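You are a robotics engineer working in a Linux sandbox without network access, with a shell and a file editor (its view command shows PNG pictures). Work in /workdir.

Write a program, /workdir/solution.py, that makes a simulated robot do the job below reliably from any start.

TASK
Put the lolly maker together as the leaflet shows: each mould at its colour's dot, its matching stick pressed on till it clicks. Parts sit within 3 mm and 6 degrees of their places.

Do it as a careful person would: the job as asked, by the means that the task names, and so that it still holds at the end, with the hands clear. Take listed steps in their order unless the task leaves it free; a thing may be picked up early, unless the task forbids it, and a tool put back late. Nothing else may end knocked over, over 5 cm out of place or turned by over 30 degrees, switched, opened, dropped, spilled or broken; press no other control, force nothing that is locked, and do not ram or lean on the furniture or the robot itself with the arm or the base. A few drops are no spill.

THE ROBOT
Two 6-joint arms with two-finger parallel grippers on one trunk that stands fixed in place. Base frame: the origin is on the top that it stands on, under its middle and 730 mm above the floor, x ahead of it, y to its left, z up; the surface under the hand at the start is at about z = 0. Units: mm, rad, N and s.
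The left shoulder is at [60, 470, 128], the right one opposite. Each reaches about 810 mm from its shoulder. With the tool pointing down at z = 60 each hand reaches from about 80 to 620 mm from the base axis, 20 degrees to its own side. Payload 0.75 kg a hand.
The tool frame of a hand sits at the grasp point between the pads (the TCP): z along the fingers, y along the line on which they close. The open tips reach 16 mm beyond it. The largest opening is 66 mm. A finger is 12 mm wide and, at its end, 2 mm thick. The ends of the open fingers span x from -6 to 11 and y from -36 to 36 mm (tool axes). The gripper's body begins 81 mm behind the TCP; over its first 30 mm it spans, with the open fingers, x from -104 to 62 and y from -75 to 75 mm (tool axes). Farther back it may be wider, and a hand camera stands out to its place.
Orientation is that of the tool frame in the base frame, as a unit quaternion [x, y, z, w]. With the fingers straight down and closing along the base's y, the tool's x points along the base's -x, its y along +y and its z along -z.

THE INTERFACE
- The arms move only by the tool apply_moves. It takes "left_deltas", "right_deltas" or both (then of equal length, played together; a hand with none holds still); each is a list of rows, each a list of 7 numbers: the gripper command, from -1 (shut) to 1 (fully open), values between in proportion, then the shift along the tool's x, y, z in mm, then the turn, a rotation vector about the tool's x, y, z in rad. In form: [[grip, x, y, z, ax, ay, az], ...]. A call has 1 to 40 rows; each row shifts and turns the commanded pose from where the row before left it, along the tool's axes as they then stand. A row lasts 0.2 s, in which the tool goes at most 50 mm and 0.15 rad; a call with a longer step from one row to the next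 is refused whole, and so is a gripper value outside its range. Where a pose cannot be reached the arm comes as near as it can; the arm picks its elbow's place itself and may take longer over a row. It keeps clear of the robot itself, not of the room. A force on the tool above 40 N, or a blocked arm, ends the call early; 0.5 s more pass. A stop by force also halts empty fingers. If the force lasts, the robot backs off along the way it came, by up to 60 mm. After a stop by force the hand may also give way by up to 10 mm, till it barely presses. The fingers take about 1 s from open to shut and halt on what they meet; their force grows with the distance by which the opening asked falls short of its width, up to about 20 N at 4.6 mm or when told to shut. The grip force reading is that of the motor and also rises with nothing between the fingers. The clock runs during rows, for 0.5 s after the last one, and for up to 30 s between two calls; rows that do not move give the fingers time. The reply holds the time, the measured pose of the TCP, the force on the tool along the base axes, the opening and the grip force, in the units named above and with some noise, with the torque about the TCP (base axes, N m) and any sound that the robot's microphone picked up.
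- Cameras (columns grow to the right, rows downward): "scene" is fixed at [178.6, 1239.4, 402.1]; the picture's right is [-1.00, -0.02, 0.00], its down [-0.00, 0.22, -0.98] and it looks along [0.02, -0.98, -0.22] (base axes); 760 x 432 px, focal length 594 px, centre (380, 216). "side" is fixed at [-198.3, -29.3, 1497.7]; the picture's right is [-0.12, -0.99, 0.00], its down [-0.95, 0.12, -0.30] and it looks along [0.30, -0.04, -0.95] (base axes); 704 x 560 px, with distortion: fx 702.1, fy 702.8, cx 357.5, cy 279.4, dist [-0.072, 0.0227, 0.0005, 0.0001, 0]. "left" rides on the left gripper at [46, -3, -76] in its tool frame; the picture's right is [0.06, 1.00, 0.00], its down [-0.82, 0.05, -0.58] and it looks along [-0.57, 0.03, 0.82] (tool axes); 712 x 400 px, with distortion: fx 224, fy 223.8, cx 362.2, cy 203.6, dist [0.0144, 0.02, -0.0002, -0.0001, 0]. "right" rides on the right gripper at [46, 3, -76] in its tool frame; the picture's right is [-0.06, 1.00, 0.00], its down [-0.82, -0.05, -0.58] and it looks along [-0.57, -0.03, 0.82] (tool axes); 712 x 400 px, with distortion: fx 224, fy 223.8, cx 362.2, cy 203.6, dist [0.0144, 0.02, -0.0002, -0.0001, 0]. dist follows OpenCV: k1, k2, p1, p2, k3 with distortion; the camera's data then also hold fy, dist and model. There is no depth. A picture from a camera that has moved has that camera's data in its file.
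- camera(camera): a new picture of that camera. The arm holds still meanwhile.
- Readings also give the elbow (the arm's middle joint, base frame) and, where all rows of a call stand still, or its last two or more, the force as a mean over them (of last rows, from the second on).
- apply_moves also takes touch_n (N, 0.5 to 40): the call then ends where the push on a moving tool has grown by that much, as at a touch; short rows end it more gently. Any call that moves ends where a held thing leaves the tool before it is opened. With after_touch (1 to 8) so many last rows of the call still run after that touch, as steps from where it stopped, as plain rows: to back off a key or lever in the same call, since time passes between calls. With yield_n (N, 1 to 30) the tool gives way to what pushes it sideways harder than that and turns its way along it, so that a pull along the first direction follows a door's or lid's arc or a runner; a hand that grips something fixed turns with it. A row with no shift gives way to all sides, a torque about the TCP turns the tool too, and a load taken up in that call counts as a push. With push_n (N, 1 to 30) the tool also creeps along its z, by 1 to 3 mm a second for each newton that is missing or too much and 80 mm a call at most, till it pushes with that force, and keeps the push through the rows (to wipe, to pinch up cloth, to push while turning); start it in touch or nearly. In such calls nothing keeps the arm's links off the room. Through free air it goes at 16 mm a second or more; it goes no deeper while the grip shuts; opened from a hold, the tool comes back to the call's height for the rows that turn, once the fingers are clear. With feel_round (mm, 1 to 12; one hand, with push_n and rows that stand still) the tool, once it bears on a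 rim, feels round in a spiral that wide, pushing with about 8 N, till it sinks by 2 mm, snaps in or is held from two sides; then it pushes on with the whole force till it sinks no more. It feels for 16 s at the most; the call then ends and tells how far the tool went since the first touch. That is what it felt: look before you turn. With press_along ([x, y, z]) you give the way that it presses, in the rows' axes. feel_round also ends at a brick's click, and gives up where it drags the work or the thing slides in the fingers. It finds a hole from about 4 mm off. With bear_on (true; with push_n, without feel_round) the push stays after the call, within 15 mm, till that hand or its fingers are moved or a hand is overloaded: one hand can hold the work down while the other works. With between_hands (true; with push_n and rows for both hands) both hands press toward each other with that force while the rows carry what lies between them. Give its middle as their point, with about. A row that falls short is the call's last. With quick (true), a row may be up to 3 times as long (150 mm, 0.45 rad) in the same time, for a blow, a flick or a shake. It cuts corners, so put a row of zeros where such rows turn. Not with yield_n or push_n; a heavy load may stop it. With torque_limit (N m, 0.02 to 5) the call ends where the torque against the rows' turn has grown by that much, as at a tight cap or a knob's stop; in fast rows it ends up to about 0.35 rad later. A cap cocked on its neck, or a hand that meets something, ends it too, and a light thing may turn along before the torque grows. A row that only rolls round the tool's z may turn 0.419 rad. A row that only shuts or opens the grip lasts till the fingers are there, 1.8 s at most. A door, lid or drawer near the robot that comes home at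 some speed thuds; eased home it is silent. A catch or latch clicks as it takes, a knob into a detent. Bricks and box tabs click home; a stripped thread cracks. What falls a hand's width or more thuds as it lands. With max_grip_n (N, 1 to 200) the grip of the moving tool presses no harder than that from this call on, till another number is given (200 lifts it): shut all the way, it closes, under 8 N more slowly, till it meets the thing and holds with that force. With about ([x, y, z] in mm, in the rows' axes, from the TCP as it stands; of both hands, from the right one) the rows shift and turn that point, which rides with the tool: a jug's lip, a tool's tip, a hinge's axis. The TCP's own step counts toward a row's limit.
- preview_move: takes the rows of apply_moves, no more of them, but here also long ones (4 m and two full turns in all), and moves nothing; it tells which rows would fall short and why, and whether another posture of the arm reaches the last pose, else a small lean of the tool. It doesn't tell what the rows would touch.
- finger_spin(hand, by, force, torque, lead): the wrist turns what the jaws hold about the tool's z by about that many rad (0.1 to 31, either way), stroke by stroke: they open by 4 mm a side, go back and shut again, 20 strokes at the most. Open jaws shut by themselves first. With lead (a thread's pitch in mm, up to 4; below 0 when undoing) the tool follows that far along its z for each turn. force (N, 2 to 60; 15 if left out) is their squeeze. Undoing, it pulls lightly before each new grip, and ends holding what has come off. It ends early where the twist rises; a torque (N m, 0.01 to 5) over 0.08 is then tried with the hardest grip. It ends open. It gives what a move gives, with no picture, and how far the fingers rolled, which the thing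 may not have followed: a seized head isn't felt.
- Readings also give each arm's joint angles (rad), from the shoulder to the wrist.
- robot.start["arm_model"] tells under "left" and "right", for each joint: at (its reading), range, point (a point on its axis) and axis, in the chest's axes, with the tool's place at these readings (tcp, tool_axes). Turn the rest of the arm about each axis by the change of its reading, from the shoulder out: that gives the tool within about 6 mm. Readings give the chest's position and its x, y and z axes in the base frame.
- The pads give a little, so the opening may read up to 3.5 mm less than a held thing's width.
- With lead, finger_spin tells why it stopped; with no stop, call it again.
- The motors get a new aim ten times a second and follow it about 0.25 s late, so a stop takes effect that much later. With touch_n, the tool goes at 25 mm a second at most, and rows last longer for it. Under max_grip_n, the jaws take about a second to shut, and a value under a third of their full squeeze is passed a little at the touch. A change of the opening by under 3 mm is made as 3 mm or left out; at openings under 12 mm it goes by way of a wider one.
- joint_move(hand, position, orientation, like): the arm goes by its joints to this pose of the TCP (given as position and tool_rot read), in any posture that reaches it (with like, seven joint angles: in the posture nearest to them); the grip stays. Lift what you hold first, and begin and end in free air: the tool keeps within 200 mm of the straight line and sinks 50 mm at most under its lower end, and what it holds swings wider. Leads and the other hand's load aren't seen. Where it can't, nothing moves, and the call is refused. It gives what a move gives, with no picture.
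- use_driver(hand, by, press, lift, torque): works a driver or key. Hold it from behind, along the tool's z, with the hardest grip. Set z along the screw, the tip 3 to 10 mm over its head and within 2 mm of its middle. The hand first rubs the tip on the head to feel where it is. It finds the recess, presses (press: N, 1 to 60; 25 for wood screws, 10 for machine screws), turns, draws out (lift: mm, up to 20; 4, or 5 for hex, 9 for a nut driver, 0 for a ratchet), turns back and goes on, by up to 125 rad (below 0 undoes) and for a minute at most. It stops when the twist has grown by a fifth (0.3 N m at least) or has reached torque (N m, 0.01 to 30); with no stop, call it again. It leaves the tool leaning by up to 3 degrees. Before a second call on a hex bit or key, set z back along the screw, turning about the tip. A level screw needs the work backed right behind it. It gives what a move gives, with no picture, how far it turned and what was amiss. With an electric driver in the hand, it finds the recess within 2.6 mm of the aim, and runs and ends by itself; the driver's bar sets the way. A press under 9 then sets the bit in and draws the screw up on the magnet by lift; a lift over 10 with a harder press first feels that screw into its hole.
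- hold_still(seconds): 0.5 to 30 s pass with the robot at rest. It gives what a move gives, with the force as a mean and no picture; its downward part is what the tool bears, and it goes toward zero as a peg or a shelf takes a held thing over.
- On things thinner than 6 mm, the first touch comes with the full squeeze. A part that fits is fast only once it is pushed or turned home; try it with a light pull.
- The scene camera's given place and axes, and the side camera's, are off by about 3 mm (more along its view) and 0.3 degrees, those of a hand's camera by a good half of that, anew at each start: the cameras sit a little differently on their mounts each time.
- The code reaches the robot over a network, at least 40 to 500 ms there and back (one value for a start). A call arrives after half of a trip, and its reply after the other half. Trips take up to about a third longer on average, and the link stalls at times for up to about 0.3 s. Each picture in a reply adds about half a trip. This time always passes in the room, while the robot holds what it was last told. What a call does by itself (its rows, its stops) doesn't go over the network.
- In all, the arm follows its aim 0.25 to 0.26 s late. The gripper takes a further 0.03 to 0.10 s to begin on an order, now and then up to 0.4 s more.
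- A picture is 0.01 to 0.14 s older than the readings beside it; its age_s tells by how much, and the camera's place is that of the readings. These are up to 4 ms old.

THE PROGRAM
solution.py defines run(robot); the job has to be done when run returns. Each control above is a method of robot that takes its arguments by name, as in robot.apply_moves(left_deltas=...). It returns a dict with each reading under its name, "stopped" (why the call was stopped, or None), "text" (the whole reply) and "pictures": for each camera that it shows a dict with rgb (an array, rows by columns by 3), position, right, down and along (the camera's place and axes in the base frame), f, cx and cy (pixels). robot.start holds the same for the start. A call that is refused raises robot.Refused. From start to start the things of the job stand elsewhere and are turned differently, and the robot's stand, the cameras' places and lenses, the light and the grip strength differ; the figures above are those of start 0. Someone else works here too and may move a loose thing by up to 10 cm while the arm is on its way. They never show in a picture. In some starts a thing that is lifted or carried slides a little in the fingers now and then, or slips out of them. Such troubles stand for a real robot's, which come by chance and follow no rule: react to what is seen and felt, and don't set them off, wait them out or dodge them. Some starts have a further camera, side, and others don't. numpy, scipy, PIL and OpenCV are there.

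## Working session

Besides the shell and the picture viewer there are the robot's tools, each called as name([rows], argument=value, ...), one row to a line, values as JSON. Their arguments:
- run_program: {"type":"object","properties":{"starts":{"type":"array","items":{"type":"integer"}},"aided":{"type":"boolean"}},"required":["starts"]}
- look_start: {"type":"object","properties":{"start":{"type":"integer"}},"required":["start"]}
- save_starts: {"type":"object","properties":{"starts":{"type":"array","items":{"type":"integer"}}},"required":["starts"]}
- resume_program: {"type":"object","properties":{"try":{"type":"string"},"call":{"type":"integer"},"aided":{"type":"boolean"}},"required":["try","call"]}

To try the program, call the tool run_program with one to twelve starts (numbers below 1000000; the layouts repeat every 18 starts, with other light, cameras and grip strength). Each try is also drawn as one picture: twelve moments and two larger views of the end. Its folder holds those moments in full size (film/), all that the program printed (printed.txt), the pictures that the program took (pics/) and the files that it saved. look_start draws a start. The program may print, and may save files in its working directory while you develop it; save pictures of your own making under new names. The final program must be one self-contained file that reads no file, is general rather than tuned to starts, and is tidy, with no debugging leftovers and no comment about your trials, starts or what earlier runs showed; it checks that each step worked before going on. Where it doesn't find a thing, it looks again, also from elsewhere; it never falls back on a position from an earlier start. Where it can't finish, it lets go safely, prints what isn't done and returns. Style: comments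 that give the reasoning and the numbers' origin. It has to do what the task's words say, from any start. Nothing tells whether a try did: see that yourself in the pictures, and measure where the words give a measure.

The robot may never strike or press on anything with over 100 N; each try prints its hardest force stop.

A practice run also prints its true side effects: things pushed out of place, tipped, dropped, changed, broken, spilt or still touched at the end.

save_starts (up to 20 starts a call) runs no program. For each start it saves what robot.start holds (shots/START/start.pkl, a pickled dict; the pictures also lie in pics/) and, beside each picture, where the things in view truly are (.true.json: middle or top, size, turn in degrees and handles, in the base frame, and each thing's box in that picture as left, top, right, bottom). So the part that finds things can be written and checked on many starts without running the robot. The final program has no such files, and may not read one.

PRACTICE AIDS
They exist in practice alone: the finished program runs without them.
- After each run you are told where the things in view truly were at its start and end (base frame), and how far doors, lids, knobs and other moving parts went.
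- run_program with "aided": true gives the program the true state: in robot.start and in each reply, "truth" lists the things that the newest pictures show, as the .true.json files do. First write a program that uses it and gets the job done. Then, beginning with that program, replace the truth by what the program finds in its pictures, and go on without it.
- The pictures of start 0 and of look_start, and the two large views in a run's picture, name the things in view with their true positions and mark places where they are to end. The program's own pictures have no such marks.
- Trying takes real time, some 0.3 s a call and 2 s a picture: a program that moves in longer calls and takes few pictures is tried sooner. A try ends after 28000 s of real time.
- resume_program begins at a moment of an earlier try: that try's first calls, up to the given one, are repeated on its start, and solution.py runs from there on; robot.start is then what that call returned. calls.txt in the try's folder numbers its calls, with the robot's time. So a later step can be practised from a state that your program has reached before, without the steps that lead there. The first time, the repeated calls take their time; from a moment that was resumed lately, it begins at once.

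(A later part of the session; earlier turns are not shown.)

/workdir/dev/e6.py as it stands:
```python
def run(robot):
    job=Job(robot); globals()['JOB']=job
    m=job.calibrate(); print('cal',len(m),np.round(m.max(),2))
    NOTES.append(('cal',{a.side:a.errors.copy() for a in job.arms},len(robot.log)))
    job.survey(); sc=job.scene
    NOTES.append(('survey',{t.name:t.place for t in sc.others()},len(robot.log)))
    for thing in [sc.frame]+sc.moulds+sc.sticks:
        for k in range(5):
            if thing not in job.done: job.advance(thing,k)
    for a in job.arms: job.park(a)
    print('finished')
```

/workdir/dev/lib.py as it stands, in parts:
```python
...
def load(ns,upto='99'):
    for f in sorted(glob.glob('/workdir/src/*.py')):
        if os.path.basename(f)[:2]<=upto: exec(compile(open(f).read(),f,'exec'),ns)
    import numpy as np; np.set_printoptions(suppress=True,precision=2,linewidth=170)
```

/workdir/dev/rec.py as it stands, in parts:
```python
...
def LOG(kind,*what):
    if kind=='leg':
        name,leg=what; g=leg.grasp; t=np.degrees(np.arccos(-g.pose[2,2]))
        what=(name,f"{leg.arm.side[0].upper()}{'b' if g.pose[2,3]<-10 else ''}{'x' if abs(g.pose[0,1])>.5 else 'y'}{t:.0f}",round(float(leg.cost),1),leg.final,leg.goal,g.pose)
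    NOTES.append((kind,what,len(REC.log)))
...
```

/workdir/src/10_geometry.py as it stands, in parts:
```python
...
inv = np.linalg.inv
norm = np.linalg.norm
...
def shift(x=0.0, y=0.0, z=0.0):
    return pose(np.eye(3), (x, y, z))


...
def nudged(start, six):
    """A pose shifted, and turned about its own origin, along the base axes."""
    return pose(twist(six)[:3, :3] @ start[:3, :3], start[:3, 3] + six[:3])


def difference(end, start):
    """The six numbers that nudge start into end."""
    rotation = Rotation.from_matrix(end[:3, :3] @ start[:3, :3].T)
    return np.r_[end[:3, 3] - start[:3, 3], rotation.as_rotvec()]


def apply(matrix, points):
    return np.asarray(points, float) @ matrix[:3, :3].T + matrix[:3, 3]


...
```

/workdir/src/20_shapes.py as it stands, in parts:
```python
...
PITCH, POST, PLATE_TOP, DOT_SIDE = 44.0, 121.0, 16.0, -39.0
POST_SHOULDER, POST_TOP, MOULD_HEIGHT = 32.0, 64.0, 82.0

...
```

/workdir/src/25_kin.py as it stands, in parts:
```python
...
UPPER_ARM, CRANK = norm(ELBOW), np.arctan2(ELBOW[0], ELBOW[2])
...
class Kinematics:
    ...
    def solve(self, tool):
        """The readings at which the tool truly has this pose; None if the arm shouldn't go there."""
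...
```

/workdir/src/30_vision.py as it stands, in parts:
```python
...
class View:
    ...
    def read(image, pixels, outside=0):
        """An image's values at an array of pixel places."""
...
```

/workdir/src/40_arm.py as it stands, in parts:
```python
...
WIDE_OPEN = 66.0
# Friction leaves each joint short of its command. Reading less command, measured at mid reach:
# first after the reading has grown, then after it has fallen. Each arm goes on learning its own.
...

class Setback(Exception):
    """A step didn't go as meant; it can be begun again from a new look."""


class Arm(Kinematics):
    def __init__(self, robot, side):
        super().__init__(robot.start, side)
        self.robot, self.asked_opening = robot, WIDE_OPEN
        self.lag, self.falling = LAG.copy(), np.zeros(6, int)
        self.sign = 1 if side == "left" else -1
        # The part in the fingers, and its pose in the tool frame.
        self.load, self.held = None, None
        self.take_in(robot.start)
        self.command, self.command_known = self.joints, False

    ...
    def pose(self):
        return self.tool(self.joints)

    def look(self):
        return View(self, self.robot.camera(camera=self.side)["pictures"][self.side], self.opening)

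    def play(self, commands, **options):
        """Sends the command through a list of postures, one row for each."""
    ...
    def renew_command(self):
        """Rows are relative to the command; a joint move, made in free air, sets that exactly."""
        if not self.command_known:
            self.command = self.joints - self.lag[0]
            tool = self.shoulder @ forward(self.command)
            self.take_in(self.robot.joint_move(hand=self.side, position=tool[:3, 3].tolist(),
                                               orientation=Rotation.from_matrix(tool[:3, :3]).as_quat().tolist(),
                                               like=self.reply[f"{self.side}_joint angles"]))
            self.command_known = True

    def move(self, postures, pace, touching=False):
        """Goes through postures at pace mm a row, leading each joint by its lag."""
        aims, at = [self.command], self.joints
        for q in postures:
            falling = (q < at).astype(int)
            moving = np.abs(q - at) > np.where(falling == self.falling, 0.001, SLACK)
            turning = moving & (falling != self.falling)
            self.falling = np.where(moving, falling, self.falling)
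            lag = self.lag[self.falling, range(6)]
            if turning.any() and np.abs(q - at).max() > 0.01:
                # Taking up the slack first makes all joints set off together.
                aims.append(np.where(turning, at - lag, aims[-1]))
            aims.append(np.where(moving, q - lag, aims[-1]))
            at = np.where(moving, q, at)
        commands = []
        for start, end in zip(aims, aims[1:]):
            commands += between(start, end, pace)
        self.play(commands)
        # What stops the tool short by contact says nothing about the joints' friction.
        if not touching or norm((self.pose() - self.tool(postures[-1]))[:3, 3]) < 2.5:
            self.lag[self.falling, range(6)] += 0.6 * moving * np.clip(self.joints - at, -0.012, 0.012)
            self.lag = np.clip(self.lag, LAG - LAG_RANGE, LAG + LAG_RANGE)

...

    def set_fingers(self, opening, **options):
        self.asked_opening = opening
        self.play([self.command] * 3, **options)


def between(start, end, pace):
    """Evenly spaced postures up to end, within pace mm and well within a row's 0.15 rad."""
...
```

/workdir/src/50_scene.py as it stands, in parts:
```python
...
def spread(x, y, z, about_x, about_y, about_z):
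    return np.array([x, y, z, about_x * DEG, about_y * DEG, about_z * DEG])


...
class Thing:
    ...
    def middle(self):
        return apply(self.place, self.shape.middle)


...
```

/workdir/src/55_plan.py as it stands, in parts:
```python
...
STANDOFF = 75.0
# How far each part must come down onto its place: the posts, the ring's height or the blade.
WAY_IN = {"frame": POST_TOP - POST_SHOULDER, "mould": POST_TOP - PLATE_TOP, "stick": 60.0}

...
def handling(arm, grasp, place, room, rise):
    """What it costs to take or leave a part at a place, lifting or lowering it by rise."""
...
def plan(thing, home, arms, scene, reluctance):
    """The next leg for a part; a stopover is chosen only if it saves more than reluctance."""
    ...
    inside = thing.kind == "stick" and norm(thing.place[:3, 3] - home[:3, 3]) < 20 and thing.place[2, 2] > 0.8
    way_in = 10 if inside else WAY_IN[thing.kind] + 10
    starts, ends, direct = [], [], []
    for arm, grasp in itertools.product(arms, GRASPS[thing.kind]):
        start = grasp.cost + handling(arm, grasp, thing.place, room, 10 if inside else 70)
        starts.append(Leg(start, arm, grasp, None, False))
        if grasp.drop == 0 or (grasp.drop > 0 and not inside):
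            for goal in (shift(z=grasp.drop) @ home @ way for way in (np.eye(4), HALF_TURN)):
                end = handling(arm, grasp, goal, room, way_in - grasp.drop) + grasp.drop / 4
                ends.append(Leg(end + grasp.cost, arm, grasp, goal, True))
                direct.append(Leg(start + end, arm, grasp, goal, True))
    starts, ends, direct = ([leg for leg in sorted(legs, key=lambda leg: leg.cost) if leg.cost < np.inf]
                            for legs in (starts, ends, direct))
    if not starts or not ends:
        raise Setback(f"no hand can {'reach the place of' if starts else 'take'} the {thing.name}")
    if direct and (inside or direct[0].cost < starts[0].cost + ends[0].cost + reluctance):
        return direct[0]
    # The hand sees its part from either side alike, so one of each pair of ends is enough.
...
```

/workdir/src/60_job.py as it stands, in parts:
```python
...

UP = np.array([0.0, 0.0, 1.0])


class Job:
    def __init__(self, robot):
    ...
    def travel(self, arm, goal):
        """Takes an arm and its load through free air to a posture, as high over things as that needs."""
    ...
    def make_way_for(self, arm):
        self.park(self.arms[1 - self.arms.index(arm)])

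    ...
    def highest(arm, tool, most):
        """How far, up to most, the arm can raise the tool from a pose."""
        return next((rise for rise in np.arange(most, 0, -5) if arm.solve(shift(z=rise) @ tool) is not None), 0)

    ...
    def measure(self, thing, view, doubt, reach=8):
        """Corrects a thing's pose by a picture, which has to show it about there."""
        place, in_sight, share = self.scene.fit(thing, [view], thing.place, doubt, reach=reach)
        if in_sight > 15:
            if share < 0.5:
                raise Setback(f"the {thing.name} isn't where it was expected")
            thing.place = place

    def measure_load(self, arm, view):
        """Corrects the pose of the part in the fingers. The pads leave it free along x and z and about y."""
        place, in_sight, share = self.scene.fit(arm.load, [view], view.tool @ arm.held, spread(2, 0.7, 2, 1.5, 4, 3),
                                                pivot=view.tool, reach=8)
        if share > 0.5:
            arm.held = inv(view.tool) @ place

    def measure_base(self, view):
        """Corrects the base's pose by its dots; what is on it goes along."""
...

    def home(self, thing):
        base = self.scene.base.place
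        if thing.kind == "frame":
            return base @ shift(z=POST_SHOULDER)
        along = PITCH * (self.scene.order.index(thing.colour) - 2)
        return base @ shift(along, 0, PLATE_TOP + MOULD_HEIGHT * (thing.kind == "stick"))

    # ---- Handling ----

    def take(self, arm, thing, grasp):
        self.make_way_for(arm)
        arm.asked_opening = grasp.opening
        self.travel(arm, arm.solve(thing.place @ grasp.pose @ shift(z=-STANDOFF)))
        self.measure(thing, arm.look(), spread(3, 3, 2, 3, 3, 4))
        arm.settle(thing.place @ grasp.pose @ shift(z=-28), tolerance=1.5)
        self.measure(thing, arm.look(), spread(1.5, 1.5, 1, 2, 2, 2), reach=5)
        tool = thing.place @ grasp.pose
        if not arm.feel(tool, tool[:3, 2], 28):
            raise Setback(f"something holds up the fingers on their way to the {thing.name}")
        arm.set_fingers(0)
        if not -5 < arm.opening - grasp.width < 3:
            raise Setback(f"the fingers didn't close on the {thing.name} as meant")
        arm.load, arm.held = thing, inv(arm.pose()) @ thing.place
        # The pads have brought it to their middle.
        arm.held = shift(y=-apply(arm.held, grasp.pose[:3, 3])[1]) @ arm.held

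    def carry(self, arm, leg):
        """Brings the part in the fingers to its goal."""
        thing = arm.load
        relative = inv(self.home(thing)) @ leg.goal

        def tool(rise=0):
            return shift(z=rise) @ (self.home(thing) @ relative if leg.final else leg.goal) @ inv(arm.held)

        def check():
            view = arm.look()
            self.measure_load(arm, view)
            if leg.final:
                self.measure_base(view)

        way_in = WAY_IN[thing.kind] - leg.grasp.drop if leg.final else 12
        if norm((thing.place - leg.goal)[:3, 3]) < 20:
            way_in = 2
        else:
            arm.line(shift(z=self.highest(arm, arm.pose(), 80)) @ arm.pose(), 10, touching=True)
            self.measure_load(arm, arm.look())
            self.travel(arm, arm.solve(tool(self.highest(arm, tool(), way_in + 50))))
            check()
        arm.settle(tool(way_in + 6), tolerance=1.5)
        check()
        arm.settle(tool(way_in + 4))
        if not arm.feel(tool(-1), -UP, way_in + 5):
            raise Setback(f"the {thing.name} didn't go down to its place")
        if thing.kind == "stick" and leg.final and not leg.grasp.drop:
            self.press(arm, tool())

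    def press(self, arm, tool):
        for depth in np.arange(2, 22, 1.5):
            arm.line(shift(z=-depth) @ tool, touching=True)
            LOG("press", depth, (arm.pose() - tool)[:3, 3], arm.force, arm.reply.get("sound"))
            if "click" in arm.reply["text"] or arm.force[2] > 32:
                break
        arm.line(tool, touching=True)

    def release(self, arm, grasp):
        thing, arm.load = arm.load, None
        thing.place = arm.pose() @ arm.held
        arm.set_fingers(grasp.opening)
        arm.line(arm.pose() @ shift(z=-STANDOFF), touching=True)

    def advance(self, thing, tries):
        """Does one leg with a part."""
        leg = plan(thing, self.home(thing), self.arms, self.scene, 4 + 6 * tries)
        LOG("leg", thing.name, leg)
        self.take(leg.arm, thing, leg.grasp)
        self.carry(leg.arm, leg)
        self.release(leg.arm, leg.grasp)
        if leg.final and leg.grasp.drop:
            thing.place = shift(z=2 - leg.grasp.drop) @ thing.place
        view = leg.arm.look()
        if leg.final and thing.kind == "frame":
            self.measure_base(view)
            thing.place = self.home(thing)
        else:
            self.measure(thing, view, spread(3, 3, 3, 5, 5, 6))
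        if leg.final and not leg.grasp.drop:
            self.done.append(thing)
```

View /workdir/v/t.png

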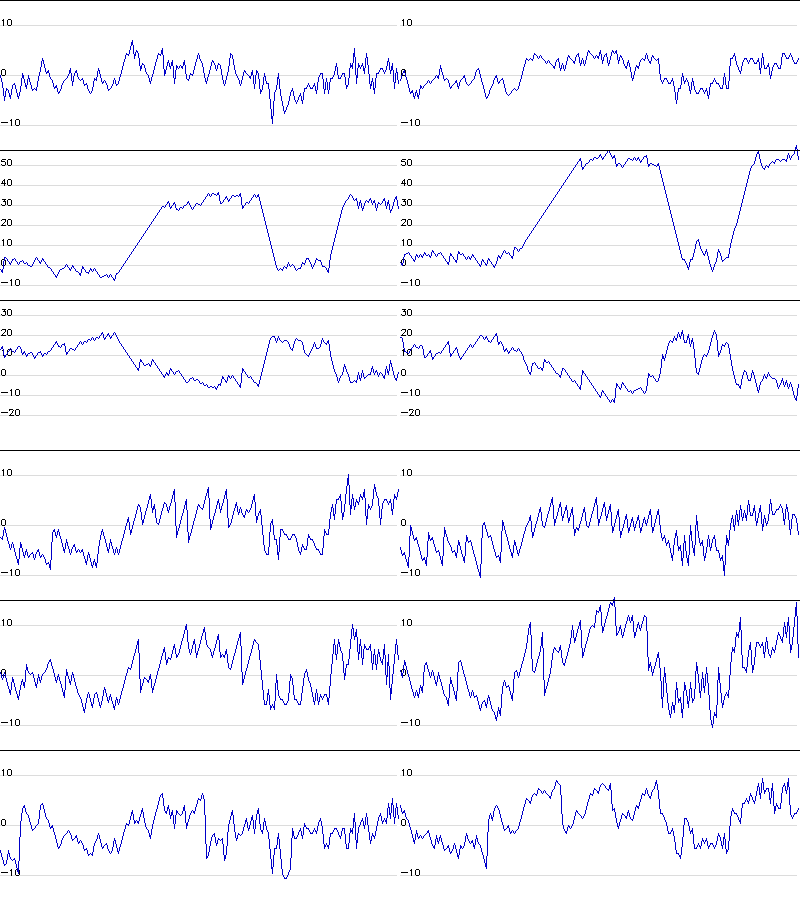

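```bash
cd /workdir && python3 - <<'EOF'
import re
p='src/40_arm.py'; s=open(p).read()
a=s.index('# Friction leaves each joint'); b=s.index('class Setback')
s=s[:a]+'''# Friction leaves each joint short of its command. Reading less command, as measured: first after
# the reading has grown, then after it has fallen. The shoulder's grows as the upper arm leans out.
LAG = np.array([[-2.5, -1, -1, -3, -3.5, -3], [2.5, 27, 15, 3, 3.5, 3]]) / 1000
LAG_BY_LEAN = np.array([[0, 6, 0, 0, 0, 0], [0, 27, 0, 0, 0, 0]]) / 1000
# Joints slip in steps of some 3 mrad, so errors under these aren't worth turning round for.
SLACK = np.array([1.2, 4, 2, 2, 2, 3]) / 1000
# In free air friction makes the upward force read up to 10 N, so more than this is a touch.
BEARING = 13.0


'''+s[b:]
s=s.replace('self.lag, self.falling = LAG.copy(), np.zeros(6, int)','self.drift, self.falling = np.zeros(6), np.zeros(6, int)')
s=s.replace('self.command = self.joints - self.lag[0]','self.command = self.joints')
a=s.index('    def move(self'); b=s.index('    def set_fingers')
s=s[:a]+'''    def lag(self, q):
        return (LAG + LAG_BY_LEAN * np.sin(q[1] + CRANK))[self.falling, range(6)] + self.drift

    def move(self, postures, pace):
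        """Goes through postures at pace mm a row, leading each joint by its lag."""
        aims, at = [self.command], self.joints
        for q in postures:
            falling = (q < at).astype(int)
            moving = np.abs(q - at) > np.where(falling == self.falling, 0.001, SLACK)
            turning = moving & (falling != self.falling)
            self.falling = np.where(moving, falling, self.falling)
            if turning.any() and np.abs(q - at).max() > 0.01:
                # Taking up the slack first makes all joints set off together.
                aims.append(np.where(turning, at - self.lag(at), aims[-1]))
            aims.append(np.where(moving, q - self.lag(q), aims[-1]))
            at = np.where(moving, q, at)
        self.play([command for start, end in zip(aims, aims[1:]) for command in between(start, end, pace)])
        # The lags also drift by up to 15 mrad. What a touch holds back says nothing about that.
        if self.force[2] < BEARING:
            self.drift = np.clip(self.drift + 0.6 * moving * np.clip(self.joints - at, -0.01, 0.01), -0.015, 0.015)

    def line(self, target, pace=12):
        """Takes the tool straight to a pose."""
        start = self.pose()
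        gap = difference(target, start)
        count = int(max(norm(gap[:3]) / 20, norm(gap[3:]) / 0.1)) + 1
        postures = [self.solve(nudged(start, gap * (k + 1) / count)) for k in range(count)]
        if postures[-1] is None:
            raise Setback("the pose is out of reach")
        self.move([q for q in postures if q is not None], pace)

    def settle(self, target, points=((0, 0, 12),), sideways=0.8, height=2.5):
        """Goes to a pose, and corrects till points of the tool frame are at their places."""
        for tries in range(12):
            self.line(target)
            error = (apply(self.pose(), points) - apply(target, points)) / (1 + 0.06 * tries)
            near = norm(error[:, :2], axis=1).max() < sideways and np.abs(error[:, 2]).max() < height
            if near or self.force[2] > BEARING:
                break
        LOG("settle", tries, np.round(error * (1 + 0.06 * tries), 1).tolist())

    def feel(self, target, way, distances):
        """Comes to a pose along a direction, stopping at these distances from it, till it bears on
        something. Returns how far short of the pose it ends."""
        for distance in distances:
            self.line(shift(*-distance * way) @ target)
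            if self.force[2] > BEARING:
                break
        return (target - self.pose())[:3, 3] @ way

'''+s[b:]
open(p,'w').write(s)

p='src/20_shapes.py'; s=open(p).read()
s=s.replace('POST_SHOULDER, POST_TOP, MOULD_HEIGHT = 32.0, 64.0, 82.0','POST_SHOULDER, POST_TOP, MOULD_HEIGHT = 36.0, 64.0, 82.0')
open(p,'w').write(s)

p='src/55_plan.py'; s=open(p).read()
s=s.replace('"mould": POST_TOP - PLATE_TOP, "stick": 60.0}','"mould": POST_SHOULDER + 32 - PLATE_TOP, "stick": 60.0}')
s=s.replace('''                end = handling(arm, grasp, goal, room, way_in - grasp.drop) + grasp.drop / 4
''','''                # The camera has the dots in sight only from their own side of the base.
                behind = apply(inv(home) @ goal @ grasp.pose, arm.mount[:3, 3])[1] > 0
                end = handling(arm, grasp, goal, room, way_in - grasp.drop) + grasp.drop / 4 + 3 * behind
''')
open(p,'w').write(s)

p='src/60_job.py'; s=open(p).read()
a=s.index('    # ---- Handling ----')
s=s[:a]+'''    # ---- Handling ----

    def take(self, arm, thing, grasp):
        self.make_way_for(arm)
        arm.asked_opening = grasp.opening
        self.travel(arm, arm.solve(thing.place @ grasp.pose @ shift(z=-STANDOFF)))
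        self.measure(thing, arm.look(), spread(3, 3, 2, 3, 3, 4))
        arm.settle(thing.place @ grasp.pose @ shift(z=-28), sideways=1.5)
        self.measure(thing, arm.look(), spread(1.5, 1.5, 1, 2, 2, 2), reach=5)
        tool = thing.place @ grasp.pose
        if arm.feel(tool, tool[:3, 2], (21, 14, 8, 3)) > 10:
            raise Setback(f"something holds up the fingers on their way to the {thing.name}")
        arm.settle(tool, sideways=1.2, height=1.2)
        arm.set_fingers(0)
        if not -5 < arm.opening - grasp.width < 3:
            raise Setback(f"the fingers didn't close on the {thing.name} as meant")
        arm.load, arm.held = thing, inv(arm.pose()) @ thing.place
        # The pads have brought it to their middle.
        arm.held = shift(y=-apply(arm.held, grasp.pose[:3, 3])[1]) @ arm.held

    def carry(self, arm, leg):
        """Brings the part in the fingers to its goal."""
        thing = arm.load
        relative = inv(self.home(thing)) @ leg.goal

        def tool(rise=0):
            return shift(z=rise) @ (self.home(thing) @ relative if leg.final else leg.goal) @ inv(arm.held)

        def check():
            view = arm.look()
            self.measure_load(arm, view)
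            if leg.final:
                self.measure_base(view)

        way_in = WAY_IN[thing.kind] - leg.grasp.drop if leg.final else 6
        if norm((thing.place - leg.goal)[:3, 3]) < 20:
            way_in = 2
        else:
            arm.line(shift(z=self.highest(arm, arm.pose(), 80)) @ arm.pose(), 10)
            self.measure_load(arm, arm.look())
            self.travel(arm, arm.solve(tool(self.highest(arm, tool(), way_in + 50))))
            check()
        arm.settle(tool(way_in + 7), sideways=2)
        check()
        if leg.final:
            arm.settle(tool(way_in + 4), apply(arm.held, LEADING[thing.kind]), 1 + 0.5 * (thing.kind != "frame"))
        beyond = 0 if leg.final and leg.grasp.drop else 6
        short = arm.feel(tool(), -UP, [*np.arange(way_in - 1, 3, -6), *np.arange(2, -beyond - 1, -2)])
        LOG("short", short, arm.force)
        if thing.kind == "stick" and leg.final and not leg.grasp.drop:
            self.press(arm, tool())
        elif short > 4:
            raise Setback(f"the {thing.name} didn't go down to its place")

    def press(self, arm, tool):
        for depth in np.arange(2, 22, 1.5):
            arm.line(shift(z=-depth) @ tool)
            LOG("press", depth, (arm.pose() - tool)[:3, 3], arm.force, arm.reply["text"][-150:] if "lick" in arm.reply["text"] else "")
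            if "click" in arm.reply["text"] or arm.force[2] > 32:
                break
        arm.line(tool)

    def release(self, arm, grasp):
        thing, arm.load = arm.load, None
        thing.place = arm.pose() @ arm.held
        arm.set_fingers(grasp.opening)
        arm.line(arm.pose() @ shift(z=-STANDOFF))

    def advance(self, thing, tries):
        """Does one leg with a part."""
        leg = plan(thing, self.home(thing), self.arms, self.scene, 4 + 6 * tries)
        LOG("leg", thing.name, leg)
        self.take(leg.arm, thing, leg.grasp)
        self.carry(leg.arm, leg)
        self.release(leg.arm, leg.grasp)
        if leg.final and leg.grasp.drop:
            thing.place = shift(z=2 - leg.grasp.drop) @ thing.place
        view = leg.arm.look()
        if leg.final and thing.kind == "frame":
            self.measure_base(view)
            thing.place = self.home(thing)
        else:
            self.measure(thing, view, spread(3, 3, 3, 5, 5, 6))
        if leg.final and not leg.grasp.drop:
            self.done.append(thing)
'''
s=s.replace('''UP = np.array([0.0, 0.0, 1.0])
''','''UP = np.array([0.0, 0.0, 1.0])
# The points of each part that have to find their way in.
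LEADING = {"frame": [(-POST, 0, 0), (POST, 0, 0)], "mould": [(0, 0, 0)], "stick": [(0, 0, -7)]}
''')
open(p,'w').write(s)
EOF
./build.sh dev/e6.py dev/rec.py
```

```text
(no output)
```

run_program(starts=[0,3], aided=true)

```text
start 0: the program ran to its end; ended at 175 s after 103 calls; force stops 0; side effects: none; picture: runs/012_start0/film.png
truly, at the start (base frame, mm): lolly maker base middle [280.0, -100.0, 32.0], turned -90.0 degrees; lolly frame middle [408.0, 254.0, 21.0], turned -89.0 degrees; red lolly mould middle [318.0, 241.0, 46.0], turned -90.0 degrees; orange lolly mould middle [224.0, 384.0, 46.0], turned -171.0 degrees; yellow lolly mould middle [243.0, 122.0, 46.0], turned 89.0 degrees; green lolly mould middle [302.0, 307.0, 46.0], turned -89.0 degrees; purple lolly mould middle [215.0, 261.0, 46.0], turned 34.0 degrees; red lolly stick middle [203.0, -434.0, 25.0], turned 104.0 degrees; orange lolly stick middle [247.0, -600.0, 20.0], turned -134.0 degrees; yellow lolly stick middle [403.0, -400.0, 25.0], turned -121.0 degrees; green lolly stick middle [212.0, -344.0, 25.0], turned 99.0 degrees; purple lolly stick middle [360.0, -477.0, 68.0], turned -89.0 degrees; lolly maker parts tray middle [328.0, 252.0, 5.0], turned -89.0 degrees; lolly maker leaflet middle [608.0, -100.0, 133.0], turned -91.0 degrees; lolly maker fittings tray middle [315.0, -427.0, 36.0], turned -89.0 degrees
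truly, at the end (base frame, mm): lolly maker base middle [280.0, -100.0, 32.0], turned -90.0 degrees; lolly frame middle [378.0, 259.0, 21.0], turned -88.0 degrees; red lolly mould middle [318.0, 241.0, 46.0], turned -90.0 degrees; orange lolly mould middle [224.0, 384.0, 46.0], turned -171.0 degrees; yellow lolly mould middle [243.0, 122.0, 46.0], turned 89.0 degrees; green lolly mould middle [302.0, 307.0, 46.0], turned -89.0 degrees; purple lolly mould middle [215.0, 261.0, 46.0], turned 34.0 degrees; red lolly stick middle [203.0, -434.0, 25.0], turned 104.0 degrees; orange lolly stick middle [247.0, -600.0, 20.0], turned -134.0 degrees; yellow lolly stick middle [403.0, -400.0, 25.0], turned -121.0 degrees; green lolly stick middle [212.0, -344.0, 25.0], turned 99.0 degrees; purple lolly stick middle [360.0, -477.0, 68.0], turned -89.0 degrees; lolly maker parts tray middle [328.0, 252.0, 5.0], turned -89.0 degrees; lolly maker fittings tray middle [315.0, -427.0, 36.0], turned -89.0 degrees; lolly maker leaflet middle [608.0, -100.0, 133.0], turned -91.0 degrees
cal 18 0.39
Traceback (most recent call last):
  File "solution.py", line 1305, in run
    _real_run(r)
    ~~~~~~~~~^^^
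  File "solution.py", line 1276, in run
    if thing not in job.done: job.advance(thing,k)
                              ~~~~~~~~~~~^^^^^^^^^
  File "solution.py", line 1255, in advance
    self.take(leg.arm, thing, leg.grasp)
    ~~~~~~~~~^^^^^^^^^^^^^^^^^^^^^^^^^^^
  File "solution.py", line 1191, in take
    self.measure(thing, arm.look(), spread(1.5, 1.5, 1, 2, 2, 2), reach=5)
    ~~~~~~~~~~~~^^^^^^^^^^^^^^^^^^^^^^^^^^^^^^^^^^^^^^^^^^^^^^^^^^^^^^^^^^
  File "solution.py", line 1156, in measure
    raise Setback(f"the {thing.name} isn't where it was expected")
<run_path>.Setback: the frame isn't where it was expected

calls 104 cpu 15

start 3: the program ran to its end; ended at 637 s after 454 calls; force stops 0; side effects: none; picture: runs/012_start3/film.png
truly, at the start (base frame, mm): lolly maker base middle [280.0, 0.0, 32.0], turned -90.0 degrees; lolly frame middle [398.0, 407.0, 19.0], turned 89.0 degrees; red lolly mould middle [327.0, 274.0, 46.0], turned -165.0 degrees; orange lolly mould middle [146.0, 305.0, 41.0], turned 18.0 degrees; yellow lolly mould middle [242.0, 232.0, 46.0], turned -136.0 degrees; green lolly mould middle [327.0, 355.0, 46.0], turned 60.0 degrees; purple lolly mould middle [263.0, 328.0, 46.0], turned 100.0 degrees; red lolly stick middle [163.0, -349.0, 20.0], turned -101.0 degrees; orange lolly stick middle [238.0, -482.0, 25.0], turned 116.0 degrees; yellow lolly stick middle [354.0, -281.0, 25.0], turned -128.0 degrees; green lolly stick middle [207.0, -227.0, 26.0], turned 150.0 degrees; purple lolly stick middle [332.0, -462.0, 25.0], turned -62.0 degrees; lolly maker parts tray middle [330.0, 315.0, 5.0], turned -90.0 degrees; lolly maker leaflet middle [598.0, 19.0, 133.0], turned -88.0 degrees; lolly maker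 fittings tray middle [325.0, -361.0, 36.0], turned -92.0 degrees
truly, at the end (base frame, mm): lolly maker base middle [280.0, 0.0, 32.0], turned -90.0 degrees; lolly frame middle [280.0, 0.0, 52.0], turned 90.0 degrees; red lolly mould middle [280.0, 88.0, 57.0], turned 90.0 degrees; orange lolly mould middle [280.0, 44.0, 57.0], turned -88.0 degrees; yellow lolly mould middle [281.0, 1.0, 57.0], turned 90.0 degrees; green lolly mould middle [281.0, -44.0, 57.0], turned 92.0 degrees; purple lolly mould middle [281.0, -88.0, 57.0], turned 92.0 degrees; red lolly stick middle [279.0, 88.0, 88.0], turned 90.0 degrees; orange lolly stick middle [281.0, 44.0, 104.0], turned 89.0 degrees; yellow lolly stick middle [354.0, -281.0, 25.0], turned -128.0 degrees; green lolly stick middle [207.0, -227.0, 26.0], turned 150.0 degrees; purple lolly stick middle [332.0, -461.0, 25.0], turned -62.0 degrees; lolly maker parts tray middle [330.0, 315.0, 5.0], turned -90.0 degrees; lolly maker fittings tray middle [325.0, -361.0, 36.0], turned -92.0 degrees; lolly maker leaflet middle [598.0, 19.0, 133.0], turned -88.0 degrees
cal 17 1.27
Traceback (most recent call last):
  File "solution.py", line 1305, in run
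    _real_run(r)
    ~~~~~~~~~^^^
  File "solution.py", line 1276, in run
    if thing not in job.done: job.advance(thing,k)
                              ~~~~~~~~~~~^^^^^^^^^
  File "solution.py", line 1265, in advance
    self.measure(thing, view, spread(3, 3, 3, 5, 5, 6))
    ~~~~~~~~~~~~^^^^^^^^^^^^^^^^^^^^^^^^^^^^^^^^^^^^^^^
  File "solution.py", line 1156, in measure
    raise Setback(f"the {thing.name} isn't where it was expected")
<run_path>.Setback: the orange stick isn't where it was expected

calls 455 cpu 27
```

```bash
cd /workdir && python3 dev/ins.py runs/012_start3 90 330 | grep -v "^[0-9]* settle" | cut -c1-110 | awk 'NR<=22 || /LEG|short/' ; echo; python3 dev/ins.py runs/012_start3 330 460 | cut -c1-200
```

```text
101 LEG frame Lx0 1.1 True
102 fit frame n714 sh0.97 moved 1.3/0.5 z2.5 0.9,-0.7,-0.5 ax0.4 ro0.4
105 fit frame n793 sh0.91 moved 0.2/0.4 z2.5 1.1,-0.5,-0.5 ax0.1 ro0.0
113 fit frame n731 sh0.72 moved 0.6/0.3 z80.1 1.7,-1.5,-0.9 ax0.3 ro0.2
115 fit frame n736 sh0.69 moved 0.1/0.2 z107.3 0.6,-1.8,-1.7 ax0.5 ro0.1
115 fit base n115 sh1.00 moved 1.0/0.1 z0.1 -0.4,-0.9,0.1 ax0.0 ro0.2
117 fit frame n734 sh0.67 moved 0.1/0.2 z72.3 0.8,-1.3,-1.7 ax0.9 ro0.5
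117 fit base n138 sh1.00 moved 0.3/0.1 z0.0 -0.2,-1.1,0.0 ax0.1 ro0.2
129 short -2.330406647427651 [  6.7 -14.1  17.1]
131 fit base n116 sh1.00 moved 0.7/0.0 z-0.2 -0.4,-0.5,-0.2 ax0.1 ro0.2
132 LEG red mould Ly0 5.2 True
133 fit red mould n67 sh1.00 moved 0.4/0.4 z5.7 0.0,-0.0,0.7 ax0.8 ro0.6
135 fit red mould n93 sh0.95 moved 1.2/0.7 z5.8 1.0,-0.8,0.8 ax0.7 ro0.9
144 fit red mould n82 sh1.00 moved 0.7/1.4 z86.4 0.2,-0.7,0.4 ax1.4 ro0.7
146 fit red mould n81 sh0.83 moved 1.3/3.1 z117.7 -1.5,-3.3,0.6 ax1.6 ro1.3
146 fit base n29 sh0.66 moved 1.2/0.0 z-0.3 -0.8,-1.7,-0.3 ax0.1 ro0.2
149 fit red mould n80 sh0.88 moved 0.8/1.0 z77.0 -1.4,-2.6,1.0 ax1.5 ro0.5
149 fit base n19 sh0.95 moved 0.4/0.1 z-0.4 -0.9,-1.4,-0.4 ax0.1 ro0.3
164 short 1.298496481027712 [  5.5 -11.6  17.8]
166 fit red mould n47 sh0.94 moved 1.7/2.8 z16.5 -2.1,-1.4,0.5 ax0.9 ro1.0
167 LEG orange mould Ly0 5.0 True
168 fit orange mould n69 sh1.00 moved 4.2/1.2 z1.3 -0.6,-0.5,1.3 ax0.7 ro0.5
193 short 3.0437199080920436 [ 2.2 -8.4 15.2]
196 LEG yellow mould Ly0 5.0 True
224 short 0.7934524880590601 [  7.1 -16.7  18. ]
227 LEG green mould Ly15 6.7 True
260 short 0.6409635321526821 [  8.5 -15.7  15. ]
263 LEG purple mould Ly30 7.9 True
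294 short -0.5636472141160311 [ 6.4 -9.2 15.4]
297 LEG red stick Rby135 22.2 False
321 short -4.565050364558768 [1.1 1.1 8.7]
324 LEG red stick Ly77 12.0 True

334 settle 0 [[-0.1, -0.4, 0.1]]
336 fit red stick n175 sh0.96 moved 1.0/2.0 z94.9 -3.8,1.1,-1.1 ax18.5 ro18.5
338 fit red stick n174 sh0.95 moved 0.2/0.5 z207.6 -1.8,-1.2,1.6 ax0.3 ro0.5
338 fit base n0 sh0.00 moved 0.0/0.0 z-0.6 -1.6,-0.6,-0.6 ax0.1 ro0.2
340 settle 0 [[0.4, 1.8, 2.2]]
340 fit red stick n174 sh0.97 moved 0.1/0.2 z166.8 -1.4,-1.0,1.8 ax0.2 ro0.6
340 fit base n0 sh0.00 moved 0.0/0.0 z-0.6 -1.6,-0.6,-0.6 ax0.1 ro0.2
342 settle 0 [[-0.1, 0.7, -0.2]]
351 short -0.2778176263292096 [ 1.5 -2.9  7.2]
353 fit red stick n71 sh1.00 moved 4.6/5.9 z103.4 -0.0,-0.9,0.4 ax8.3 ro5.5
354 LEG red stick Lx0 3.6 True
355 fit red stick n44 sh0.93 moved 0.8/1.6 z102.9 0.2,-1.4,-0.1 ax7.2 ro4.6
358 settle 1 [[0.0, -0.4, 0.3]]
358 fit red stick n49 sh1.00 moved 0.6/0.9 z102.7 0.3,-1.9,-0.3 ax6.4 ro4.4
369 settle 5 [[1.3, -0.3, -0.0]]
372 settle 1 [[-0.7, 0.4, -0.8]]
372 fit red stick n41 sh0.98 moved 0.9/0.6 z106.2 0.9,-1.9,1.2 ax0.8 ro0.2
372 fit base n125 sh1.00 moved 1.9/0.0 z-0.2 0.1,-1.3,-0.2 ax0.1 ro0.2
375 settle 1 [[0.7, -0.6, 2.2]]
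376 short 1.141618297609341 [ 5.2 -9.9 13.9]
377 press 2.0 [ 0.  -1.3  1. ] [  6.7 -12.2  18.2] 
378 press 3.5 [-0.3 -1.5  0.4] [  6.2 -11.6  19.6] 
379 press 5.0 [-0.5 -2.   1. ] [  5.  -10.7  22.2] 
380 press 6.5 [-0.2 -2.5  0.8] [ 5.1 -9.7 22.7] 
381 press 8.0 [-0.2 -2.5  0.8] [ 1.8 -4.3 18.6] 
382 press 9.5 [-0.  -2.9  0.8] [  5.8 -10.2  25. ] 
383 press 11.0 [-0.3 -2.4  0.5] [  4.4 -10.5  27.8] 
384 press 12.5 [ 0.1 -2.3  0.5] [ 3.9 -9.  28.3] 
385 press 14.0 [ 0.2 -2.5  0.4] [ 4.2 -9.1 30.4] 
386 press 15.5 [ 0.2 -2.4  0.1] [ 4.1 -8.8 30.8] 
387 press 17.0 [ 0.2 -2.5 -1.1] [ 3.2 -8.3 33.1] 
390 fit red stick n20 sh0.95 moved 1.0/1.5 z97.0 0.1,-2.2,-1.0 ax2.0 ro1.5
391 LEG orange stick Rby135 23.5 False
393 fit orange stick n130 sh0.92 moved 0.6/1.6 z22.0 0.3,0.5,0.1 ax1.8 ro0.4
396 settle 1 [[-0.5, 0.7, -1.1]]
396 fit orange stick n170 sh0.96 moved 0.1/0.5 z22.1 0.3,0.5,0.2 ax1.5 ro0.6
402 settle 0 [[0.4, -0.1, 0.4]]
404 fit orange stick n164 sh0.91 moved 0.8/0.7 z101.5 -0.6,0.4,0.7 ax2.3 ro2.3
406 fit orange stick n169 sh0.88 moved 0.1/0.4 z73.8 -1.4,1.1,-0.2 ax0.1 ro0.6
409 settle 1 [[0.5, -0.1, 0.0]]
409 fit orange stick n165 sh0.86 moved 0.2/0.4 z29.5 -1.3,1.4,0.6 ax2.0 ro2.0
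416 short -5.345245161900735 [3.2 0.7 9.2]
418 fit orange stick n131 sh0.85 moved 8.4/4.0 z16.3 -1.2,0.3,-0.6 ax1.9 ro2.9
419 LEG orange stick Ly70 14.7 True
421 fit orange stick n122 sh0.97 moved 1.3/1.9 z15.7 -0.1,-0.1,-1.2 ax0.5 ro2.6
427 settle 4 [[0.1, 0.2, -2.7]]
427 fit orange stick n166 sh0.92 moved 0.6/0.7 z15.9 -0.5,0.2,-1.0 ax0.5 ro1.9
434 settle 1 [[-0.2, 0.1, -0.6]]
436 fit orange stick n167 sh0.90 moved 0.8/1.3 z93.2 -0.8,0.3,-1.7 ax0.3 ro2.2
438 fit orange stick n168 sh0.78 moved 0.4/1.0 z209.8 -1.7,-1.0,0.8 ax0.5 ro1.6
438 fit base n0 sh0.00 moved 0.0/0.0 z-0.2 0.1,-1.3,-0.2 ax0.1 ro0.2
441 settle 1 [[-0.3, -0.9, -0.8]]
441 fit orange stick n169 sh0.78 moved 0.2/0.2 z164.5 -1.8,-1.2,1.5 ax1.3 ro1.0
441 fit base n0 sh0.00 moved 0.0/0.0 z-0.2 0.1,-1.3,-0.2 ax0.1 ro0.2
443 settle 0 [[-0.4, -0.0, 1.0]]
452 short 1.103070124248461 [ 2.3 -1.7  6.8]
454 fit orange stick n37 sh0.16 moved 4.7/0.5 z105.7 -0.8,-1.2,-8.3 ax0.7 ro1.4
```

```bash
cd /workdir && python3 - <<'EOF'
import pickle
log=pickle.load(open('runs/012_start3/calls.pkl','rb'))
print([k for k in log[380][2].keys()])
import re
seen=set()
for i,(n,kw,r) in enumerate(log):
    for l in r.get('text','').split('\n'):
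        k=l.split(':')[0]
        if k not in seen or 'ound' in l or 'hear' in l:
            seen.add(k); print(i,l[:160])
for i in range(450,455):
    print(i,log[i][0],[ (t['name'],t['centre'],t.get('tilt'),t['yaw']) for t in log[i][2].get('truth',[]) or [] if 'orange' in t['name']])
EOF
python3 dev/ins.py runs/012_start3 443 460 dmw | cut -c1-150
```

```text
['stopped', 'text', 'time', 'left_position', 'left_tool_rot', 'left_ft_force', 'left_wrist_torque', 'left_opening', 'left_grasp_force', 'left_joint angles', 'left_elbow', 'right_position', 'right_tool_rot', 'right_ft_force', 'right_wrist_torque', 'right_opening', 'right_grasp_force', 'right_joint angles', 'right_elbow', "left joints allow a turn about the tool's z of", 'chest position', 'chest axes', 'truth', 'pictures']
0 time: 0.0
0 left_position: [379.6, 297.7, 216.0]
0 left_tool_rot: [0.0, 1.0, 0.004, -0.006]
0 left_ft_force: [0.2, 0.9, 0.4]
0 left_wrist_torque: [-0.07, -0.02, 0.03]
0 left_opening: 66.0
0 left_grasp_force: 0.0
0 left_joint angles: [0.496, 0.023, 0.0, 1.585, -0.002, 1.55, 0.494]
0 left_elbow: [118.0, 438.1, 427.0]
0 right_position: [345.3, -78.5, 215.1]
0 right_tool_rot: [0.0, 1.0, -0.006, -0.004]
0 right_ft_force: [0.9, 1.6, 0.7]
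0 right_wrist_torque: [0.02, 0.04, -0.01]
0 right_opening: 66.0
0 right_grasp_force: 0.1
0 right_joint angles: [0.941, 0.48, 0.0, 0.93, 0.0, 1.747, 0.941]
0 right_elbow: [173.0, -315.0, 367.1]
0 chest position: [-0.0, -0.1, 128.1]
0 chest axes: [[1.0, 0.0, 0.0], [0.0, 1.0, 0.0], [0.0, 0.0, 1.0]]
2 left joints allow a turn about the tool's z of: [2.967, -2.967]
4 right joints allow a turn about the tool's z of: [1.92, -4.014]
5 taken
111 left_mean force: [1.52, -0.64, 5.57]
111 right_mean force: [2.33, -1.41, -7.4]
375 heard: snap
450 apply_moves [('orange lolly mould', [280.0, 44.0, 57.0], 0, -88.0), ('orange lolly stick', [282.0, 44.0, 105.0], 0, 89.0)]
451 apply_moves [('orange lolly mould', [280.0, 44.0, 57.0], 0, -88.0), ('orange lolly stick', [281.0, 44.0, 104.0], 0, 89.0)]
452 apply_moves [('orange lolly mould', [280.0, 44.0, 57.0], 0, -88.0), ('orange lolly stick', [281.0, 44.0, 104.0], 0, 89.0)]
453 apply_moves [('orange lolly mould', [280.0, 44.0, 57.0], 0, -88.0), ('orange lolly stick', [281.0, 44.0, 104.0], 0, 89.0)]
454 camera [('orange lolly mould', [280.0, 44.0, 57.0], 0, -88.0), ('orange lolly stick', [281.0, 44.0, 104.0], 0, 89.0)]
443 settle 0 [[-0.4, -0.0, 1.0]]
443   l rows1 [279.6  50.2 180. ] F[ 2. -3.  6.] o22.6 g32.8  
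444   l rows1 [279.7  50.  173.7] F[ 2. -3.  5.] o22.6 g33.0  
445   l rows1 [279.5  49.8 166.7] F[ 1. -2.  6.] o22.6 g32.6  
446   l rows1 [279.   51.2 159. ] F[ 0. -3.  5.] o22.6 g33.3  
447   l rows2 [280.1  50.7 157.5] F[ 2. -2.  8.] o22.6 g32.6  
448   l rows1 [279.8  50.5 147. ] F[ 2. -3.  6.] o22.6 g33.2  
449   l rows1 [280.1  50.3 142.8] F[ 4. -2.  6.] o22.6 g33.2  
450   l rows1 [280.   49.9 138.9] F[ 3. -2.  6.] o22.6 g32.9  
451   l rows1 [279.3  50.3 137.1] F[ 2. -2.  7.] o22.6 g33.2  
452 short 1.103070124248461 [ 2.3 -1.7  6.8]
452   l rows3 [278.   49.7 133.7] F[ 2. -3.  6.] o35.6 g0.1  
453   l rows9 [277.9 122.4 158.8] F[ 10. -10.  -5.] o35.6 g0.0  
454 fit orange stick n37 sh0.16 moved 4.7/0.5 z105.7 -0.8,-1.2,-8.3 ax0.7 ro1.4
```

View /workdir/v/t.png

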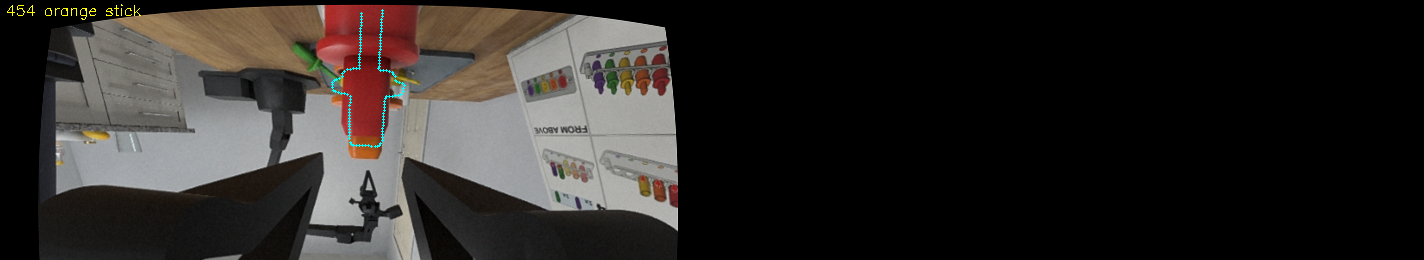

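```bash
cd /workdir && python3 dev/ins.py runs/012_start3 364 390 m | grep rows | cut -c1-100; python3 - <<'EOF'
import pickle
log=pickle.load(open('runs/012_start3/calls.pkl','rb'))
last=None
for i in range(345,392):
    s=[(t['centre'],t.get('tilt'),t['yaw']) for t in log[i][2].get('truth',[]) or [] if 'red' in t['name']]
    if s!=last: print(i,log[i][0],s,log[i][2].get('heard'))
    last=s
print(log[375][2]['text'][-300:]); print([k for k in log[375][2] if k not in log[380][2]])
print(log[390][2]['truth'][3])
EOF
```

```text
364   l rows1 [283.8  84.2 122.7] F[-10.  17.  -4.] o23.7 g0.0  
365   l rows2 [285.2  82.7 125.7] F[ 5. -9. -2.] o23.7 g0.1  
366   l rows1 [284.3  84.8 126.7] F[  5. -10.  -2.] o23.7 g0.0  
367   l rows2 [285.5  82.3 124.9] F[-2.  4.  1.] o23.7 g0.0  
368   l rows1 [285.7  83.6 124.4] F[-4.  8. -1.] o23.7 g0.0  
369   l rows3 [284.8  85.7 123.5] F[-9. 15. -0.] o10.4 g33.1  
370   l rows3 [278.9  85.2 126.9] F[ 10. -17.   2.] o10.4 g32.9  
371   l rows1 [280.2  84.8 126.9] F[ 0.  1. -7.] o10.4 g32.5  
373   l rows2 [282.6  83.3 127.1] F[-10.  16.   0.] o10.4 g32.8  
374   l rows1 [282.6  83.4 126.8] F[-7. 12.  2.] o10.4 g33.0  
375   l rows2 [281.2  83.4 119.7] F[  5. -10.  14.] o10.4 g33.4  ['snap']
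376   l rows2 [282.   82.6 119.6] F[  7. -12.  18.] o10.4 g33.0  
377   l rows1 [281.7  82.3 119. ] F[  6. -12.  20.] o10.4 g33.2  
378   l rows1 [281.5  81.8 119.6] F[  5. -11.  22.] o10.4 g33.4  
379   l rows1 [281.8  81.4 119.3] F[  5. -10.  23.] o10.4 g33.0  
380   l rows2 [281.8  81.4 119.3] F[ 2. -4. 19.] o10.4 g32.8  
381   l rows1 [282.   81.  119.3] F[  6. -10.  25.] o10.4 g32.9  
382   l rows1 [281.7  81.4 119. ] F[  4. -10.  28.] o10.4 g33.5  
383   l rows1 [282.1  81.6 119. ] F[ 4. -9. 28.] o10.4 g32.3  
384   l rows1 [282.2  81.4 118.9] F[ 4. -9. 30.] o10.4 g33.3  
385   l rows1 [282.2  81.4 118.6] F[ 4. -9. 31.] o10.4 g33.0  
386   l rows1 [282.2  81.3 117.5] F[ 3. -8. 33.] o10.4 g32.8  
387   l rows2 [281.9  82.8 118.2] F[-9. 14. -1.] o10.3 g32.4  
388   l rows3 [281.9  83.2 118.2] F[ 3. -3.  1.] o24.3 g0.1  
389   l rows11 [281.   82.8 189.7] F[ 0.  2. -7.] o24.3 g0.0  
345 apply_moves [([281.0, 89.0, 57.0], 0, 89.0), ([280.0, 89.0, 127.0], 0, 89.0)] None
346 apply_moves [([281.0, 88.0, 57.0], 1, 89.0), ([279.0, 88.0, 123.0], 0, 90.0)] None
347 apply_moves [([281.0, 89.0, 57.0], 0, 89.0), ([280.0, 87.0, 113.0], 0, 89.0)] None
348 apply_moves [([281.0, 89.0, 57.0], 0, 89.0), ([279.0, 87.0, 109.0], 0, 89.0)] None
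349 apply_moves [([281.0, 89.0, 57.0], 0, 89.0), ([279.0, 88.0, 104.0], 0, 89.0)] None
350 apply_moves [([281.0, 89.0, 57.0], 0, 89.0), ([279.0, 88.0, 101.0], 0, 89.0)] None
351 apply_moves [([279.0, 88.0, 57.0], 0, 90.0), ([280.0, 88.0, 93.0], 5, 89.0)] None
369 apply_moves [([279.0, 89.0, 57.0], 0, 89.0), ([279.0, 89.0, 93.0], 6, 89.0)] None
370 apply_moves [([279.0, 89.0, 57.0], 0, 90.0), ([276.0, 90.0, 95.0], 2, 90.0)] None
371 apply_moves [([279.0, 89.0, 57.0], 0, 90.0), ([277.0, 89.0, 95.0], 1, 91.0)] None
373 apply_moves [([281.0, 88.0, 57.0], 1, 90.0), ([280.0, 88.0, 95.0], 1, 90.0)] None
374 apply_moves [([281.0, 88.0, 57.0], 0, 90.0), ([280.0, 88.0, 95.0], 1, 90.0)] None
375 apply_moves [([279.0, 88.0, 57.0], 1, 90.0), ([278.0, 88.0, 88.0], 2, 90.0)] snap
376 apply_moves [([280.0, 88.0, 57.0], 1, 90.0), ([279.0, 87.0, 88.0], 1, 89.0)] None
377 apply_moves [([280.0, 87.0, 57.0], 1, 90.0), ([279.0, 87.0, 88.0], 1, 90.0)] None
378 apply_moves [([280.0, 87.0, 57.0], 1, 90.0), ([279.0, 86.0, 88.0], 1, 90.0)] None
380 apply_moves [([280.0, 87.0, 57.0], 1, 90.0), ([280.0, 86.0, 88.0], 1, 90.0)] None
381 apply_moves [([280.0, 86.0, 57.0], 1, 90.0), ([280.0, 86.0, 88.0], 1, 90.0)] None
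382 apply_moves [([281.0, 86.0, 57.0], 1, 90.0), ([280.0, 86.0, 88.0], 1, 90.0)] None
387 apply_moves [([280.0, 88.0, 57.0], 1, 90.0), ([279.0, 88.0, 88.0], 1, 90.0)] None
sp_force: 0.0
right_joint angles: [-0.017, -0.372, 0.0, 1.845, -0.024, 1.637, 0.019]
right_elbow: [7.1, -468.9, 428.8]
left joints allow a turn about the tool's z of: [4.014, -1.92]
chest position: [-0.0, -0.1, 128.1]
chest axes: [[1.0, 0.0, 0.0001], [0.0, 1.0, 0.0], [-0.0001, 0.0, 1.0]]
heard: snap
['heard']
{'name': 'orange lolly mould', 'centre': [280.0, 44.0, 57.0], 'size': [27.0, 43.0, 82.0], 'yaw': -89.0, 'tilt': 0, 'foot_top_z': [16.0, 98.0]}
```

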